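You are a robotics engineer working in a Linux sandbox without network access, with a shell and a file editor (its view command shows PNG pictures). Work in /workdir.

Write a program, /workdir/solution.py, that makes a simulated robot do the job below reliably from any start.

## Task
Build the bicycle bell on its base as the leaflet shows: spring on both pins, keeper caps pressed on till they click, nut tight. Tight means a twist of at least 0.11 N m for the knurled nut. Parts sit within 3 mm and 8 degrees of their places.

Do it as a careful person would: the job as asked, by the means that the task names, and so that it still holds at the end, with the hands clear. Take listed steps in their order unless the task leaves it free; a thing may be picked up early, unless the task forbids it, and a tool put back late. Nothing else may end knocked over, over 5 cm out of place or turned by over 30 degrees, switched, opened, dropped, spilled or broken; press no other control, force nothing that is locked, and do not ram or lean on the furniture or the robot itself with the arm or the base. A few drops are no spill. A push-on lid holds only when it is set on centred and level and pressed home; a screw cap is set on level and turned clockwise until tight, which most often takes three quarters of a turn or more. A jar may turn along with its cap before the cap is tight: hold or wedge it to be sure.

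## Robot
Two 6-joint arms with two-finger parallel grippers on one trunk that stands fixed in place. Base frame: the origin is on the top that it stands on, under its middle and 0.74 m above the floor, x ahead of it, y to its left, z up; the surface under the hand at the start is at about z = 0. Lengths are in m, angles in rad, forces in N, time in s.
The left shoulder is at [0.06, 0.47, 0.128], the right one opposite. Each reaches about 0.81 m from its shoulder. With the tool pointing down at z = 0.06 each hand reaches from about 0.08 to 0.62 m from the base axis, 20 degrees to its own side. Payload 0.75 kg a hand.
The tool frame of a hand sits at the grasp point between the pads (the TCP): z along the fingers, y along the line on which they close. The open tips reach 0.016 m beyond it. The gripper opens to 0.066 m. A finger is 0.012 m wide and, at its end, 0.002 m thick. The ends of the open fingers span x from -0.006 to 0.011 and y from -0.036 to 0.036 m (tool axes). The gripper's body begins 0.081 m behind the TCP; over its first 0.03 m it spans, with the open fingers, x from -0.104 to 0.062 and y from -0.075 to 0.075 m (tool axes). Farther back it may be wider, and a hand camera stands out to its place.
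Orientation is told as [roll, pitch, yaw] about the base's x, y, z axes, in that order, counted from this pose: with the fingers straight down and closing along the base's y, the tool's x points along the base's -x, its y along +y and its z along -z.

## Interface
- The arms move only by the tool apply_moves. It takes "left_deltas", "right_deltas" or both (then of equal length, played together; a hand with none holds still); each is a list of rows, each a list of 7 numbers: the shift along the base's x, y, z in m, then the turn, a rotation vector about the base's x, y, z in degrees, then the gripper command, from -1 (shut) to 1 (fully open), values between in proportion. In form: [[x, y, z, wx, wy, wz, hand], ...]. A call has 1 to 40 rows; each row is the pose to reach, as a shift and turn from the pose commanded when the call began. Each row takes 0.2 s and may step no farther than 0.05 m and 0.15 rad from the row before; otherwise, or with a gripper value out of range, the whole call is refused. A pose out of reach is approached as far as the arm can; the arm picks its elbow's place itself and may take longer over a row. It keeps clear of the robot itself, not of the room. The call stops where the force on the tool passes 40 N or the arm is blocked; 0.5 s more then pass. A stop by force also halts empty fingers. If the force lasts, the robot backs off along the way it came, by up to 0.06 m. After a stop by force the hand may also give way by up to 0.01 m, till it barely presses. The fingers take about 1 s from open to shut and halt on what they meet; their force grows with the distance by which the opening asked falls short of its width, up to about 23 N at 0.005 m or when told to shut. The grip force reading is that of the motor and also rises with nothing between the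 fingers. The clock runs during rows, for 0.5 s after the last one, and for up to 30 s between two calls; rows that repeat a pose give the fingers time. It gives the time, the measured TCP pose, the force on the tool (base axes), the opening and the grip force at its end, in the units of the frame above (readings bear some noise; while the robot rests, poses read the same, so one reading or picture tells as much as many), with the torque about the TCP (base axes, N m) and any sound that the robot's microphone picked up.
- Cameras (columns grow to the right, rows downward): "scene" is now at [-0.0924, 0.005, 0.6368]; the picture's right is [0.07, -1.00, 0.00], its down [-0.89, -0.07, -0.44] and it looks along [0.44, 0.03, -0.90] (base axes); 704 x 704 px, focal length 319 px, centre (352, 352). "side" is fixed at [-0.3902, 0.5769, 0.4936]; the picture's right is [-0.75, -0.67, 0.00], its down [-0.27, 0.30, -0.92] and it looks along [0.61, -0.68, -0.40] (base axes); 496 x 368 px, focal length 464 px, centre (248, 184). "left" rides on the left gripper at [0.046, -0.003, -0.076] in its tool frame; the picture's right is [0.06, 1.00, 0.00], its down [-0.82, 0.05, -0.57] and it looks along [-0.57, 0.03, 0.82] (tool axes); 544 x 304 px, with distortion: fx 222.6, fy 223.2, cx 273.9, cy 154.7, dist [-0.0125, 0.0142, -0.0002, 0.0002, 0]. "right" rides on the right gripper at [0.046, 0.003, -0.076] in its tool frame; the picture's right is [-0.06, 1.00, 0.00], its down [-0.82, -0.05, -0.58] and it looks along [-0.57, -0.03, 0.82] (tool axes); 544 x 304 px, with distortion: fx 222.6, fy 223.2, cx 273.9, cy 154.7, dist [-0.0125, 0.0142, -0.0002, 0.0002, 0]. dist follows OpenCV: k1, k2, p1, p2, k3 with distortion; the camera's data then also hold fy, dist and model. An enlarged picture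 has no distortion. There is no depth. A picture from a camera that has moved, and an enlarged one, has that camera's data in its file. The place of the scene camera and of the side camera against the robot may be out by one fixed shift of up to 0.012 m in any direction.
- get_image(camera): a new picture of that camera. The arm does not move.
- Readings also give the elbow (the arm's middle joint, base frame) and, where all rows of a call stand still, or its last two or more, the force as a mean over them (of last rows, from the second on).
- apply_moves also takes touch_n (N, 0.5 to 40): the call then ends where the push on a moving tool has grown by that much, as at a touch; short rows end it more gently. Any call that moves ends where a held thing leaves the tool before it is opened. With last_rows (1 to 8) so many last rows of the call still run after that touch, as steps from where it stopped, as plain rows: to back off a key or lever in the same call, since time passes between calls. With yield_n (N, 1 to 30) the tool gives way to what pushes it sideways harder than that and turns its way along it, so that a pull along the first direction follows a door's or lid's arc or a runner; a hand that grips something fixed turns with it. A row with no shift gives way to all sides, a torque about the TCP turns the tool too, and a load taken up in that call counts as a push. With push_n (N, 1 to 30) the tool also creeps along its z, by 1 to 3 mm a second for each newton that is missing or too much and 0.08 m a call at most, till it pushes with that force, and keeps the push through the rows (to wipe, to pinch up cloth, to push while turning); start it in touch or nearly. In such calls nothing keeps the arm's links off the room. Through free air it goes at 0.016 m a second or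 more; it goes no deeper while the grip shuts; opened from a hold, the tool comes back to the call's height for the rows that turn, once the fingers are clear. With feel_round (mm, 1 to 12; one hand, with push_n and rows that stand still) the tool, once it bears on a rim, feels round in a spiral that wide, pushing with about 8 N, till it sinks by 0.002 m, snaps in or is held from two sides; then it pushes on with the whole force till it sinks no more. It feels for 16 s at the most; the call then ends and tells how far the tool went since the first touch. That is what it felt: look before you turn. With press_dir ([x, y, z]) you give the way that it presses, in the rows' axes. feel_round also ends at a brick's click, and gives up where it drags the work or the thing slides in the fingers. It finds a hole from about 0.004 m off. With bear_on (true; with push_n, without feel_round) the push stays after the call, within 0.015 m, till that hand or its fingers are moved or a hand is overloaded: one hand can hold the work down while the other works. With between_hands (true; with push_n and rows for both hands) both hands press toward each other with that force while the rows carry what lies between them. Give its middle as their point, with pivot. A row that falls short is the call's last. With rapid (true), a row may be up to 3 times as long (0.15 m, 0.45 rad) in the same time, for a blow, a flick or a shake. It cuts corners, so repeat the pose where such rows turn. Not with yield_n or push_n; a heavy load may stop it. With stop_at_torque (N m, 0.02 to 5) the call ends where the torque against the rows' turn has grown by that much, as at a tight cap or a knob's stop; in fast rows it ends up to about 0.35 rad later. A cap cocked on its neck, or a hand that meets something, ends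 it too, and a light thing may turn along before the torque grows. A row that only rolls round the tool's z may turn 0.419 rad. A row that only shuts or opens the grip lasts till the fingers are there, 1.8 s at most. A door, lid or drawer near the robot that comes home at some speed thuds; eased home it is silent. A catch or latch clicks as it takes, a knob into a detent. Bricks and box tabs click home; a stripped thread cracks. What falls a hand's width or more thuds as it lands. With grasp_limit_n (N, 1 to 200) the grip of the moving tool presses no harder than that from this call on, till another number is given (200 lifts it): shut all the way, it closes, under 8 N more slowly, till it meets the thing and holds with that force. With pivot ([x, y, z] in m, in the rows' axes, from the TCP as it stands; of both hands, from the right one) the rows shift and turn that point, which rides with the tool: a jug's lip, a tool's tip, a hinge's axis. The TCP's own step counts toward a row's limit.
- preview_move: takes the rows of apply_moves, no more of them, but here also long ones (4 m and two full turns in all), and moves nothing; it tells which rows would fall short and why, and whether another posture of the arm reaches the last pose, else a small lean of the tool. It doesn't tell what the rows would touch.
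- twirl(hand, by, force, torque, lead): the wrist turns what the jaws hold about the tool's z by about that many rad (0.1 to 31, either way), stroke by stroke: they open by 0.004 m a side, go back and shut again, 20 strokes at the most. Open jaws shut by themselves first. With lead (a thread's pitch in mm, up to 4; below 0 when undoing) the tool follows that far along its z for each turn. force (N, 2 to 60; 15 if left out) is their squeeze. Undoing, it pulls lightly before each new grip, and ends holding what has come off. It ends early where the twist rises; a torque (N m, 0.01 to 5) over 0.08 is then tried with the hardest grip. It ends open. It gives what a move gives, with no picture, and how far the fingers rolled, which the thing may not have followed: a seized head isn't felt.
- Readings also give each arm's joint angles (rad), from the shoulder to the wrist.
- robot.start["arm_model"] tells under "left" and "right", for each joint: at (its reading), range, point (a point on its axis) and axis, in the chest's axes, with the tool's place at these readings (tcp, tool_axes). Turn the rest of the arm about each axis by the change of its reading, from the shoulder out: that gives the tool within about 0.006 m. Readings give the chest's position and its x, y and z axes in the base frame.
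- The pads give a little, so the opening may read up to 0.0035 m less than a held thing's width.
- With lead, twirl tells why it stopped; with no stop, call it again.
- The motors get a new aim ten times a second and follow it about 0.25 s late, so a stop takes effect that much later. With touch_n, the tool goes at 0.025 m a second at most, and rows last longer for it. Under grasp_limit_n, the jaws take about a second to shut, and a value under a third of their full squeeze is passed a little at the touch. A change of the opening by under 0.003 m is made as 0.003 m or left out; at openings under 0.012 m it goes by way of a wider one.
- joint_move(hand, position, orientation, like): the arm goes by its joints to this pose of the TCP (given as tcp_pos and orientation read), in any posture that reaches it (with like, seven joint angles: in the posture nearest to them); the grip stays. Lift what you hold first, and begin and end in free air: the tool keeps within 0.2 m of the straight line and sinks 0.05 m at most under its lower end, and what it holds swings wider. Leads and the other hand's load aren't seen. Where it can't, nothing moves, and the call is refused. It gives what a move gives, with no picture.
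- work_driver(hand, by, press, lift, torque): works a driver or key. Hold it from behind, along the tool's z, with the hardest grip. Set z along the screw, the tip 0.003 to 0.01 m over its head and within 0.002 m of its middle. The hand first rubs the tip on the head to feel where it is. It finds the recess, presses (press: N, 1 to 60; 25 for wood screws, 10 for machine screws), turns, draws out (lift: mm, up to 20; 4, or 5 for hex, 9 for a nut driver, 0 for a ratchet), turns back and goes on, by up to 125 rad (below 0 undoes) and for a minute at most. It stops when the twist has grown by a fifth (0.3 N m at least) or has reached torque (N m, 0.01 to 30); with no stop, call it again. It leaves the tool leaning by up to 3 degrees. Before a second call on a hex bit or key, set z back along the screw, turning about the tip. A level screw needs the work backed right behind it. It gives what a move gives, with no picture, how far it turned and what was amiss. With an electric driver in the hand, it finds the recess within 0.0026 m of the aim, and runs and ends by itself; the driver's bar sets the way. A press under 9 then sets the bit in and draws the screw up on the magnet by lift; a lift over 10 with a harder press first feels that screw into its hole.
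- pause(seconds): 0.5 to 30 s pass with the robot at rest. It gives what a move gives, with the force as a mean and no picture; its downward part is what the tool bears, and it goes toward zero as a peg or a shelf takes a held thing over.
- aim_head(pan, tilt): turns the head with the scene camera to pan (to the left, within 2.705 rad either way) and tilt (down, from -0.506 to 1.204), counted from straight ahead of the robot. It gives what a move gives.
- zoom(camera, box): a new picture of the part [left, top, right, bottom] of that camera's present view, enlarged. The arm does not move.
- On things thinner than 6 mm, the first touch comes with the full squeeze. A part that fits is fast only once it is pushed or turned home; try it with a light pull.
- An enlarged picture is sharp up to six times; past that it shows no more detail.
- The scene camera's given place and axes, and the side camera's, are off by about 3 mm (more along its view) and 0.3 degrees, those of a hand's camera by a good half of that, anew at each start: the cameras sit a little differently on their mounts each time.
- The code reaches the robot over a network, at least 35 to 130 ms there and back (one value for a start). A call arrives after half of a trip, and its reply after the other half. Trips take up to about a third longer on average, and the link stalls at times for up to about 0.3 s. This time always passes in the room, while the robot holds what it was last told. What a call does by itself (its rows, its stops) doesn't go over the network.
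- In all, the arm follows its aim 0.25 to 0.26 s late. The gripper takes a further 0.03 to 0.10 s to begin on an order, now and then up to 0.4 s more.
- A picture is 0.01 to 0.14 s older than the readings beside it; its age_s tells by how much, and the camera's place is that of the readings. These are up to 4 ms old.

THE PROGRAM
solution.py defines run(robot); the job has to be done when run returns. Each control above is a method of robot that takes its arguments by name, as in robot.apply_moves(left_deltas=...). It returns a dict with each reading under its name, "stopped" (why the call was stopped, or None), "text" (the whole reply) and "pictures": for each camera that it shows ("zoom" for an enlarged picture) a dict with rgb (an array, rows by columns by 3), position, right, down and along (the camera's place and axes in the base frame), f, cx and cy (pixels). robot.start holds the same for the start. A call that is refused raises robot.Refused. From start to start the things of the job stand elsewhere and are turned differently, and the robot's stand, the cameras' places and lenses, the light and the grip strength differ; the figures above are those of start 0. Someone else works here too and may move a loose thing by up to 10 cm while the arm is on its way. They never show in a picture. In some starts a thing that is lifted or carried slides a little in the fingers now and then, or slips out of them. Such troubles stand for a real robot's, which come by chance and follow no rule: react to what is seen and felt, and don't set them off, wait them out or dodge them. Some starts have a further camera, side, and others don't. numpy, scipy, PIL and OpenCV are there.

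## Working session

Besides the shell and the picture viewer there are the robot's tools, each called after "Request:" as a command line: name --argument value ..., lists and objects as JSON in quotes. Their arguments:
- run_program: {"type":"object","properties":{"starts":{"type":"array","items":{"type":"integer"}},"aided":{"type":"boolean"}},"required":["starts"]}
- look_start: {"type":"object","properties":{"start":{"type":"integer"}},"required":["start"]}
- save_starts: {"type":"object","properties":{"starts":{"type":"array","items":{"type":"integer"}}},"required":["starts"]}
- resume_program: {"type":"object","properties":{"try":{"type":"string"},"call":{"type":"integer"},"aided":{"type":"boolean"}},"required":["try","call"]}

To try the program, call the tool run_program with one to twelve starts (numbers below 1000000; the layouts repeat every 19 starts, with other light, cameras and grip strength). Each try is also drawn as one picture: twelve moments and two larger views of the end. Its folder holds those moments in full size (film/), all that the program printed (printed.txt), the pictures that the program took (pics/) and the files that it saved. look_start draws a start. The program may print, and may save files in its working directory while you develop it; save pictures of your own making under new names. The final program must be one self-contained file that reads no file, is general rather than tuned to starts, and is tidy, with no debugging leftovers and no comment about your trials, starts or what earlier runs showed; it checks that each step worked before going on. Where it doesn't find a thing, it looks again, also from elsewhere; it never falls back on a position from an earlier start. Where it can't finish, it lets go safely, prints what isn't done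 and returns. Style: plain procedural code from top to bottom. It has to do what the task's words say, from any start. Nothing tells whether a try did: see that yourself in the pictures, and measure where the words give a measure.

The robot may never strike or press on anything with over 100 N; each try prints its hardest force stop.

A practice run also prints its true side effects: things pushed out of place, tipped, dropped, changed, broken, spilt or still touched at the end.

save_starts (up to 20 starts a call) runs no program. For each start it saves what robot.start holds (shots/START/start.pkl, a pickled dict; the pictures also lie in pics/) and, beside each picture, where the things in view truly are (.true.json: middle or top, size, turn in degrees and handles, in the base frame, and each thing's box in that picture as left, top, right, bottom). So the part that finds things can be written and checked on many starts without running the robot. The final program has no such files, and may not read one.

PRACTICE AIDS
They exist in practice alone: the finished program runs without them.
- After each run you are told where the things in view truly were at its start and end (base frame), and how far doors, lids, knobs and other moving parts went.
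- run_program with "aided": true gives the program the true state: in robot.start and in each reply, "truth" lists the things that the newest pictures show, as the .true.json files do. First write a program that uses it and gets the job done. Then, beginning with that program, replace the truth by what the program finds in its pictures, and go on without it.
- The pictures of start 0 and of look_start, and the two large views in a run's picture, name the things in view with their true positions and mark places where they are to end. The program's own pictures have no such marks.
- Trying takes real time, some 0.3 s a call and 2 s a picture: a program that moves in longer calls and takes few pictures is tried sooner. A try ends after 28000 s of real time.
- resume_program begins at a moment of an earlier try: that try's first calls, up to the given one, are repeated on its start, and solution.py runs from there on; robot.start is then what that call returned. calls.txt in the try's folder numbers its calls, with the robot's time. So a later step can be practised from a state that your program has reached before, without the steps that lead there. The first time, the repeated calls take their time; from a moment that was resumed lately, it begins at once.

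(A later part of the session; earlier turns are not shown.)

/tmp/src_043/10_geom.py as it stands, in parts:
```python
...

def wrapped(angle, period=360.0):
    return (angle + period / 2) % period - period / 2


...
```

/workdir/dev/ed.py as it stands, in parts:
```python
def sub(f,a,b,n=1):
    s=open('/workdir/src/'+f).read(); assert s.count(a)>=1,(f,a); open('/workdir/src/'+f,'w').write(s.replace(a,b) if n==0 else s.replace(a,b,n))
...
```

```bash
cd /workdir; sed -n 1,120p src/40_arm.py; sed -n 1,22p src/50_clear.py; sed -n 56,200p src/50_clear.py
```

```text
# ---------------------------------------------------------------- moving the arms
# Friction and gravity keep the tool some millimetres off its command. The offset is steady while
# the tool goes down, so exact places are reached from above, and each hand learns its offset on the way.

JOINTS = [0, 1, 3, 4, 5, 6]
DOWN = np.diag([-1.0, 1.0, -1.0])
UP = np.array([0.0, 0.0, 1.0])
FULL_OPENING = 0.066
JOINT_PLAY = np.array([0.0, 0.015, 0.009, 0.0, 0.004, 0.0])
JOINT_STIFFNESS = np.array([43.0, 265.0, 227.0, 10.4, 37.0, 10.4])  # N m per rad


def new_hand(robot, name):
    model = robot.start["arm_model"][name]
    at, points = np.array(model["at"])[JOINTS], np.array(model["point"])[JOINTS]
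    upper = points[2] - points[1]
    side = 1 if name == "left" else -1
    hand = dict(
        robot=robot, name=name, side=side, grip=1.0, held=None, parked=False, met=False,
        shoulder=points[1] + robot.start["chest position"], sense=np.sign(model["axis"][0][2]),
        links=(norm(upper), norm(points[4] - points[2]), norm(model["tcp"] - points[4])),
        bend=math.atan2(np.cross(model["axis"][1], UP) @ upper, upper[2]) - at[1],
        limits=np.array(model["range"])[JOINTS],
        lead=np.zeros(6), retreat=None, play=np.zeros(3), waist_play=0.0025, clicked=False, match=0.0,
        lean=np.eye(3), offset=np.zeros(3), at_bell=(np.eye(3), np.zeros(3)), tips=np.array([0, 0, 0.016]))
    take_readings(hand, robot.start)
    hand["command"] = hand["read"].copy()
    return hand


def arm_pose(hand, angles):
    """The tool's pose, the elbow and the wrist at these joint angles."""
    upper, fore, tool = hand["links"]
    waist = turn([0, 0, hand["sense"] * angles[0]])
    elbow = hand["shoulder"] + upper * (waist @ turn([0, angles[1] + hand["bend"], 0]))[:, 2]
    axes = waist @ turn([0, angles[1] + angles[2], 0])
    wrist = elbow + fore * axes[:, 2]
    axes = axes @ turn([0, 0, hand["sense"] * angles[3]]) @ turn([0, angles[4], 0]) @ turn([0, 0, hand["sense"] * angles[5]])
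    return pose(wrist + tool * axes[:, 2], axes), elbow, wrist


def arm_angles(hand, frame, wrist=0):
    """Joint angles for a tool pose; out of reach, the arm is stretched toward it.

    The wrist bends to the side that the sign of wrist gives, or else to that which asks less roll of the forearm."""
    upper, fore, tool = hand["links"]
    x, y, z = frame[:3, 3] - tool * frame[:3, 2] - hand["shoulder"]
    fold = math.acos(min(1.0, (x * x + y * y + z * z - upper ** 2 - fore ** 2) / (2 * upper * fore)))
    lift = math.atan2(math.hypot(x, y), z) - math.atan2(fore * math.sin(fold), upper + fore * math.cos(fold))
    waist = math.atan2(y, x)
    rest = (turn([0, 0, waist]) @ turn([0, lift + fold, 0])).T @ frame[:3, :3]
    side = math.copysign(1, wrist or rest[0, 2])
    return np.array([hand["sense"] * waist, lift - hand["bend"], fold + hand["bend"],
                     hand["sense"] * math.atan2(side * rest[1, 2], side * rest[0, 2]),
                     side * math.acos(np.clip(rest[2, 2], -1, 1)),
                     hand["sense"] * math.atan2(side * rest[2, 1], -side * rest[2, 0])])


def angles_now(hand, frame):
    """Joint angles for a tool pose near the present one."""
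    return arm_angles(hand, frame, hand["reply"][hand["name"] + "_joint angles"][5])


def strain(hand, angles):
    """How awkward a posture is: 0 when easy, infinite where the arm cannot work."""
    spare = np.minimum(angles - hand["limits"][:, 0], hand["limits"][:, 1] - angles).min()
    if spare < 0.05 or angles[2] < 0.6 or abs(angles[4]) < 0.3:
        return math.inf
    return (4 * max(0, 1.05 - angles[2]) + 4 * max(0, 0.25 - spare) + 2 * max(0, 0.8 - abs(angles[4]))
            + 0.3 * abs(angles[3]) + 2 * (angles[4] < 0) + 3 * (abs(angles[4]) < 0.4))


def take_readings(hand, reply):
    name = hand["name"]
    hand["read"] = pose(reply[name + "_tcp_pos"],
                        Rotation.from_euler("xyz", reply[name + "_orientation"]).as_matrix() @ DOWN)
    hand["opening"] = reply[name + "_gripper_width"]
    hand["reply"] = reply
    hand["clicked"] |= any("heard" in line and ("snap" in line or "click" in line) for line in reply["text"].splitlines())
    trace_reply(reply)


def facing(hand, frame):
    """The turn of the waist toward a frame."""
    return turn(UP * math.atan2(*(frame[:3, 3] - hand["shoulder"])[1::-1]))


def true_tool(hand):
    """The tool's pose, corrected by what the hand's camera has shown."""
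    waist = facing(hand, hand["read"])
    return pose(hand["read"][:3, 3] + hand["offset"], waist @ hand["lean"] @ waist.T @ hand["read"][:3, :3])


def correct(hand, seen, true):
    """Mends the hand's pose so that what its camera has shown at one frame lies at the true one."""
    tool, waist = true @ inverse(seen) @ true_tool(hand), facing(hand, hand["read"])
    hand["offset"] = tool[:3, 3] - hand["read"][:3, 3]
    hand["lean"] = waist.T @ tool[:3, :3] @ hand["read"][:3, :3].T @ waist


def trust_bell(hand):
    """Takes up again the corrections that the hand's camera last found at the bell."""
    hand["lean"], hand["offset"] = hand["at_bell"]


def grip_frame(hand):
    """The tool's axes, with the origin midway between the fingertips."""
    return true_tool(hand) @ pose(hand["tips"])


def as_read(hand, frame):
    """The tool pose that the readings show when the fingertips are at this frame."""
    tool = shifted(frame @ pose(-hand["tips"]), -hand["offset"])
    waist = facing(hand, tool)
    return pose(tool[:3, 3], waist @ hand["lean"].T @ waist.T @ tool[:3, :3])


def play(hand, steps, **options):
    """Plays rows that are given as steps from the commanded pose. Tells whether they were in reach."""

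# ---------------------------------------------------------------- keeping clear

# Boxes in the grip frame around the rail, the hand's camera, the motor with its bracket, and the wrist.
BODY = np.array([[[-26, -77, -114], [23, 77, -86]], [[-43, -14, -114], [61, 14, -86]],
                 [[-116, -27, -154], [30, 27, -106]], [[-42, -38, -230], [36, 38, -114]]]) * MM
BODY_CORNERS = np.array([corner for low, high in BODY for corner in itertools.product(*zip(low, high))])
ARM_RADIUS = 0.05
MAST_FOOT = 0.053


def robot_shape(hands):
    """The mast and the arms' feet."""
    shape = new_shape(20)
    add_lathe(shape, 0, 0, [(MAST_FOOT / MM, 0), (MAST_FOOT / MM, 40)])
    add_prism(shape, box(-27, 29, -26, 26), 40, 85)
    add_solid(shape, np.r_[round_points(2, 0, 15, 85, 12), round_points(-118, 0, 15, 460, 12)])
    for hand in hands:
        x, y = hand["shoulder"][:2] / MM
        add_lathe(shape, x, y, [(118, 0), (118, 20), (90, 20), (90, 160)])
        add_prism(shape, box(x - 220, x, y - 75, y + 75), 0, 80)
    return finish(shape)

def arm_clearance(blocks, hand, angles):
    _, elbow, wrist = arm_pose(hand, angles)
    return room_for(blocks, np.linspace(wrist, elbow, 6)).min() - ARM_RADIUS


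def within_limits(hand, angles):
    return np.clip(angles, hand["limits"][:, 0] + 0.07, hand["limits"][:, 1] - 0.07)


def moved(hand, angles, shift):
    """The posture with the tool shifted, and drawn in as far as the reach asks."""
    frame = shifted(arm_pose(hand, angles)[0], shift)
    while arm_angles(hand, frame)[2] < 0.6 and norm(frame[:2, 3] - hand["shoulder"][:2]) > 0.1:
        frame[:2, 3] -= 0.01 * unit(frame[:2, 3] - hand["shoulder"][:2])
    return within_limits(hand, arm_angles(hand, frame, angles[4]))


def along_route(stops, step):
    """Postures along straight lines between the stops, at most step (rad) apart, and closer near both ends."""
    marks = np.r_[0, np.cumsum(np.abs(np.diff(stops, axis=0)).max(1) + 1e-6)]
    shares = np.linspace(0, 1, int(1.5 * marks[-1] / step) + 3)
    shares = shares * shares * (3 - 2 * shares)
    return np.array([np.interp(shares * marks[-1], marks, column) for column in np.transpose(stops)]).T


def travel_room(blocks, hand, angles):
    frame = arm_pose(hand, angles)[0] @ pose(hand["tips"])
    room = min(*clearance(blocks, frame, hand["opening"]), arm_clearance(blocks, hand, angles))
    if hand["held"]:
        load = np.concatenate([solid["corners"][::3] for solid in hand["held"]["shape"]["solids"]])
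        room = min(room, room_for(blocks, carry(frame @ hand["hold"], load)).min())
    return room


def cheapest(options, finish_cost, bound=math.inf):
    """The best of (cost, choice) options once finish_cost(choice) has added the rest of each cost."""
    best = bound, None
    for cost, choice in sorted(options, key=lambda item: item[0]):
        if cost >= best[0]:
            break
        rest, result = finish_cost(choice)
        if cost + rest < best[0]:
            best = cost + rest, result
    return best if best[1] is not None else (math.inf, None)


def length_of(first, second):
    return np.abs((second - first) * [1, 1, 1, 0.5, 0.5, 0.35]).max()


def danger(blocks, hand, angles):
    """How bad a posture is on the way: near to something or, with a load, needlessly high."""
    lofty = max(0, arm_pose(hand, angles)[0][2, 3] - 0.17) if hand["held"] else 0
    return math.exp((0.032 - travel_room(blocks, hand, angles)) / 0.007) + 20 * lofty


def risk(blocks, hand, first, second, step=0.04):
    """The length of the way between two postures, with each bit counted the more, the nearer it comes to something."""
    length = length_of(first, second)
    postures = np.linspace(first, second, int(length / step) + 2)
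    return length * (1 + np.mean([danger(blocks, hand, angles) for angles in (postures[1:] + postures[:-1]) / 2]))


def ways_out(blocks, hand, angles):
    """The best few postures in the open that lie straight up or back from this one, each with its risk."""
    frame, found = arm_pose(hand, angles)[0], []
    back, inward = -frame[:3, 2], unit((hand["shoulder"] - frame[:3, 3]) * [1, 1, 0])
    ways = [UP] + ([back, back + UP] if back[2] < 0.98 else [])
    if travel_room(blocks, hand, angles) < 0.025:
        ways += [UP + 0.6 * turn(UP * angle) @ inward for angle in np.arange(4) * np.pi / 2]
    for way in ways:
        for distance in (0.02, 0.05, 0.1, 0.17):
            end = moved(hand, angles, distance * unit(way))
            cost = risk(blocks, hand, angles, end, 0.025)
            found.append((cost + 0.2 * danger(blocks, hand, end), cost, end))
    return [item[1:] for item in sorted(found, key=lambda item: item[0])[:3]]


def plan_route(blocks, hand, start, goal):
    """The stops of the least risky way between two postures."""
    def finish_cost(stops):
        legs = list(zip(stops, stops[1:]))
        return sum(risk(blocks, hand, *leg) - length_of(*leg) for leg in legs), [start, *stops, goal]

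    options = []
    for (out_cost, first), (in_cost, last) in itertools.product(ways_out(blocks, hand, start), ways_out(blocks, hand, goal)):
        middle = (first + last) / 2
        level = UP * max(0, arm_pose(hand, last)[0][2, 3] - arm_pose(hand, first)[0][2, 3])
        for stops in ([first, last], [first, moved(hand, first, level), last], [first, moved(hand, middle, 0.08 * UP), last],
                      [first, moved(hand, first, 0.12 * UP), moved(hand, last, 0.12 * UP), last]):
            options.append((out_cost + in_cost + sum(map(length_of, stops, stops[1:])) + 0.1 * len(stops), stops))
    return cheapest(options, finish_cost)[1]


def travel(blocks, hand, frame):
    """Takes the fingertips to a frame in free air."""
    route = plan_route(blocks, hand, angles_now(hand, hand["read"]), within_limits(hand, arm_angles(hand, as_read(hand, frame))))
    trace_route(blocks, hand, route)
    hand["retreat"] = None
    commands, reach = [], norm(hand["read"][:2, 3] - hand["shoulder"][:2])
    postures = along_route(route, 0.12)
    for share, angles in zip(np.linspace(0, 1, len(postures)), postures):
        tool = arm_pose(hand, angles)[0]
        sag = 0.085 * (norm(tool[:2, 3] - hand["shoulder"][:2]) - reach)
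        lead = hand["lead"] * (1 - share * np.array([1, 1, 0, 1, 1, 1])) + [0, 0, sag, 0, 0, 0]
        commands.append(nudged(tool, lead))
    hand["lead"], hand["play"] = lead, np.zeros(3)
    # Where the wrist is nearly straight, a tool pose does not tell which way it is to bend on.
    straight = np.minimum(np.abs(postures[:-1, 4]), np.abs(postures[1:, 4])) < 0.2
    for near, group in itertools.groupby(zip(straight, commands[1:], postures[1:]), key=lambda item: item[0]):
        if near:
            for _, command, angles in group:
                by_joints(hand, pose(command[:3, 3], arm_pose(hand, angles)[0][:3, :3]), angles)
        else:
            rows = [command for _, command, _ in group]
            send(hand, rows + rows[-1:])
    hand["retreat"] = hand["read"][:3, 3]


def park(blocks, hand):
    if not hand["parked"]:
        travel(blocks, hand, pose([*hand["shoulder"][:2] + [0.2, 0], 0.23], DOWN))
        hand["parked"] = True
```

```bash
cd /workdir; cp -r src /tmp/src_045; cat > /tmp/e1.py <<'EOF'
exec(open('/workdir/dev/ed.py').read())
sub('10_geom.py','''def wrapped(''','''def roll_of(frame):
    """By how many degrees a frame is turned about its x from where its y is level."""
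    return math.degrees(math.atan2(frame[2, 1], frame[2, 2]))


def wrapped(''')
EOF
python /tmp/e1.py; python dev/build.py /tmp/final.py; awk 'length>120 {print FILENAME":"FNR": "$0}' src/*.py | grep -v "^[^ ]* *trace" ; grep -n "refine(\|fits_near(\|locate(" src/*.py | cut -c1-190
```

```text
unused top: set()
shadow in add_prism {'corner'}
shadow in outlines {'low', 'high'}
shadow in edge_peaks {'slide'}
shadow in sink {'askew', 'play'}
shadow in rise {'moved', 'play'}
shadow in zoom_on {'low', 'high'}
shadow in lying_poses {'lean'}
shadow in identify {'roll'}
shadow in reach_cost {'rise'}
shadow in plan_seat {'rise', 'seat'}
shadow in plan_direct {'grips'}
shadow in plan_press {'lean'}
shadow in plan_shove {'lean'}
shadow in sight_surroundings {'twist'}
shadow in sight_bell {'seat'}
lines 2742 long 25
src/20_shapes.py:248:     rings = [new_part("ring", ring_shape(), "grey", 18, 1.5, -1.5, 9.5, name=name + " ring", host=rotor, shallows=(0, 2.2),
src/20_shapes.py:249:                       seat=(x, 0, 13.5), rest=(1, peg, -55, 23)) for name, x, peg in (("first", -21, -70), ("second", 21, -15))]
src/20_shapes.py:251:                      seat=(x, 0, 17.5), rest=(1, peg, -55, 20)) for name, x, peg in (("first", -21, 35), ("second", 21, 80))]
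src/40_arm.py:39:     axes = axes @ turn([0, 0, hand["sense"] * angles[3]]) @ turn([0, angles[4], 0]) @ turn([0, 0, hand["sense"] * angles[5]])
src/40_arm.py:80:     hand["clicked"] |= any("heard" in line and ("snap" in line or "click" in line) for line in reply["text"].splitlines())
src/40_arm.py:161:                                                  orientation=orientation.tolist(), like=np.insert(angles, 2, 0).tolist()))
src/40_arm.py:205:             hand["waist_play"] *= 0.85 if left_over < -0.6 else 1.08 if left_over > 0.8 and hand["waist_play"] < 0.003 else 1
src/50_clear.py:50:     finger = np.maximum.reduce([-back, back - 0.09, 0.1 * back - y, 0.92 * (y - outer), 0.98 * (x - near), 0.94 * (-x - far)])
src/50_clear.py:142:     for (out_cost, first), (in_cost, last) in itertools.product(ways_out(blocks, hand, start), ways_out(blocks, hand, goal)):
src/50_clear.py:145:         for stops in ([first, last], [first, moved(hand, first, level), last], [first, moved(hand, middle, 0.08 * UP), last],
src/50_clear.py:153:     route = plan_route(blocks, hand, angles_now(hand, hand["read"]), within_limits(hand, arm_angles(hand, as_read(hand, frame))))
src/60_see.py:32:     view = prepared(world["robot"].zoom(camera=camera, box=np.r_[low, high].round().astype(int).tolist())["pictures"]["zoom"])
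src/60_see.py:134:     for pixels in blobs(colour_mask(world, view, "blue") & ground(view)[1] & ~silhouette(view, world["fixed"], 8 * MM), 3)[:3]:
src/60_see.py:150:     """A board's frame: where it was before, or else sought by the pattern of the things on it and checked by its edges."""
src/60_see.py:165:                 misses = np.linalg.norm((shape["marks"] @ axes[:2, :2].T + frame[:2, 3])[:, None] - spots, axis=2).min(1)
src/60_see.py:205:     """What may hide a loose part in this view: the fingers before a hand's camera, the stand and what is built on it."""
src/60_see.py:207:     built = [(other["shape"], other["frame"], 0.3 * MM) for other in world["parts"] if other["built"] and other is not part]
src/60_see.py:251:     match *= min(1, 0.3 + 2 * odd.mean()) * min(1, (0.6 if part["colour"] == "grey" else 0.25) + 1.2 * colour[inside].mean())
src/60_see.py:292:     """The most ribbed strip of the coil's size near a spot: how ribbed it is (0 to 1), and its frame at the spot's height."""
src/60_see.py:295:     near = cv2.circle(np.zeros(shown.shape, np.uint8), np.round(project(view, spot)).astype(int), int(reach * scale), 1, -1)
src/60_see.py:302:         rising, falling = (cv2.GaussianBlur((sign * slopes - 0.2).clip(0, 1), (0, 0), 0.6 * MM * scale) for sign in (1, -1))
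src/60_see.py:319:         guesses = [pose(at_height(view, pixel, height)) @ turned @ pose(-part["middle"]) for turned, height in zip(turns, heights)]
src/60_see.py:356:             region = silhouette(view, [(dict(solids=[solid]), frame)], (3 if contrast else 1) * MM + 0.05 * solid["radius"])
src/60_see.py:378:     placed = [(world["stand"], world["bell"])] + [(other["shape"], other["frame"]) for other in world["parts"] if other["built"]]
src/60_see.py:399:     fits = [identify(world, part, hand["name"], spot, 0.004 + 0.4 * part["radius"]) for spot in strange_spots(world, part, view)]
src/70_plan.py:100:             if all(shows(world, hand, shifted(frame, step * back), frame[:3, 3] + 6 * MM * UP) for step in (0.01, distance + 0.02)):
src/70_plan.py:120:         cost, back, distance = approach(world, blocks, hand, frame, opening, not part["pegged"] or part["kind"] == "spring")
src/70_plan.py:142:     return cheapest(options, lambda turned: (room_cost(blocks, hand, seat @ turned @ grip, opening, UP, rise), turned), bound)
src/70_plan.py:162:     options = [(cost + 0.3 * hand["parked"], (hand, grip)) for hand in world["hands"].values() for cost, grip in grips_for(part)]
src/70_plan.py:178:     top, blocks, options = carry(part["frame"], [0, 0, part["corners"][:, 2].max()]), obstacles(standing(world, part)), []
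src/70_plan.py:197:     grid = np.array([[x, y, z] for x in np.arange(0.08, 0.46, 0.02) for y in np.arange(-0.3, 0.31, 0.02) for z in (0, BOARD_TOP)])
src/70_plan.py:207:             spots.append((20 * max(0, far - 0.53) + 15 * max(0, 0.07 - room) + 5 * max(0, 0.11 - norm((spot - world["bell"][:3, 3])[:2])), spot))
src/70_plan.py:228:     return cheapest(options, lambda place: (room_cost(blocks, hand, place @ grip, wide_opening(span), UP, HOVER), place))
src/70_plan.py:242:     return cheapest([(0.3 * cost, (hand, grip)) for hand in world["hands"].values() for cost, grip in grips_for(part, tilts)], finish_cost)
src/70_plan.py:249:     ways = itertools.product(world["hands"].values(), (0, 5, -5, 9, -9), (0, 180), range(-48, 49, 6), (0, 15, -15, 30, -30))
src/70_plan.py:315:         options.append((reach_cost(hand, frame, 0.01) + (tilt / 35) ** 2 + slant + 0.3 * hand["parked"], (hand, frame, eye)))
src/70_plan.py:320:         blind = any(hidden(shape, place, eye, np.array([point + 0.06 * UP * (point[2] > 0.05)]), 4 * MM)[0] for shape, place in world["fixed"])
src/80_act.py:57:             starts.append((score * (1 - (norm(shift) / 70) ** 2), guess @ pose(rotation=turn(np.array([-shift[1], shift[0], 0]) / view["f"]))))
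src/80_act.py:77:         require(sight_fixed(world, hand, dome["shape"], seat, spread(8, 5, 0.05, 0.05), 0.015 if rough else 4 * MM, dome), "the dome was not seen")
src/80_act.py:81:         require(sight_fixed(world, hand, world["stand"], world["bell"], spread(12, 9, 3, 3), 0.03), "the stand was not seen")
src/80_act.py:94:     guesses = [shifted(part["frame"], depth * away) @ about @ turned @ inverse(about) for turned in turns for depth in depths]
src/80_act.py:140:         model["shape"] = rotor_shape(*([other["seat"][0] for other in riders if other["kind"] == kind] for kind in ("ring", "cap")))
src/80_act.py:141:     covers = hand_covers(world, hand, part, *riders, part["kind"] == "spring" and part["host"]) + [(world["post"], world["bell"], 0)]
src/80_act.py:172:     covers = hand_covers(world, hand, part) + [(world["post" if part["frame"][2, 3] > 0.07 else "stand"], world["bell"], MM)]
src/80_act.py:229:     above = pose(middle - 7 * MM * way + 2 * MM * aside + (top + 8 * MM) * UP, turn(0.1 * np.cross(UP, way)) @ frame[:3, :3])
src/80_act.py:261:     for reach, height, last in ((0.015, plan["distance"] - 0.01, 5 * MM), (4 * MM, 0.012, 3 * MM), (2 * MM, lowest, 2 * MM)):
src/80_act.py:300:     """Sets the held part down at a free place, rolled back by the first of these angles that leaves room for the hand."""
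src/80_act.py:332:         require(sink(hand, shifted(frame, height * back), back=back, last=last) < 4.5 * MM, "the fingers did not get down to it")
src/80_act.py:408:     return hand["clicked"] or miss[2] < (part["entry"] + part["drop"]) / 2 or (part["kind"] == "nut" and norm(miss[:2]) < 0.8 * MM)
src/80_act.py:428:     return np.linalg.norm(miss[:, :2], axis=1).max() < farthest and -2.5 * MM < miss[:, 2].min() and miss[:, 2].max() < highest
src/90_run.py:7:     return dict(robot=robot, hands=hands, lenses=lenses, shift=np.zeros(3), parts=parts_in_order(), bell=None, troubled=False,
src/90_run.py:99:     looks += [(0.3, search_near, np.array([x, y, 0.01]), None) for y in (0.12, -0.12, 0.33, -0.33) for x in (0.12, 0.33)]
src/30_fit.py:88:def refine(shape, frame, views, prior, covariance, covers=(), widths=(4.0, 2.0, 1.0, 0.7)):
src/30_fit.py:162:def fits_near(shape, guesses, views, covariance, reach, covers=(), tries=6):
src/30_fit.py:173:    return [refine(shape, start, views, start, covariance, covers) for start in starts]
src/30_fit.py:176:def locate(*arguments):
src/30_fit.py:178:    return max(fits_near(*arguments), key=lambda item: item[1])
src/60_see.py:138:        best = max(best, locate(shape, guesses, [close], spread(20, 8, 0.3, 4), 0.025)[:2], key=lambda item: item[1])
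src/60_see.py:153:        seen, match, _ = locate(shape, [before], [close], spread(10, 1, 0.2, 2), 0.015)
src/60_see.py:173:            fit = locate(shape, guesses, [close], spread(10, 1, 0.2, 2), 0.015)
src/60_see.py:242:        match *= min(1.2, 0.5 + refine(bore, frame, [view], frame, spread(0.3, 0.3, 0.1, 0.1), covers, (1.5, 1.0))[1])
src/60_see.py:320:        fits += fits_near(part["shape"], guesses, [view], spread(15, depth, 10, 12), reach, covers, 3)
src/60_see.py:323:        fits += fits_near(part["shape"], [part["peg"]], [view], spread(15, depth / 3, 2, 8), 0.012, covers, 2)
src/60_see.py:329:        fits += fits_near(part["shape"], guesses, [view], spread(3, 3, 10, 5), 2 * MM, covers, 4)
src/80_act.py:25:    seen, match, _ = locate(shape, [frame], [view], spread(3, 3, 0.2, 0.2), 6 * MM)
src/80_act.py:38:    seen, match, _ = locate(shape, guesses, [view], covariance, reach, covers, 8)
src/80_act.py:59:    fits = [refine(scene, start, [view], eye, covariance, covers, (6.0, 3.0, 1.5, 1.0))
src/80_act.py:95:    seen, match, _ = locate(part["shape"], guesses, [view], covariance, reach, covers)
```

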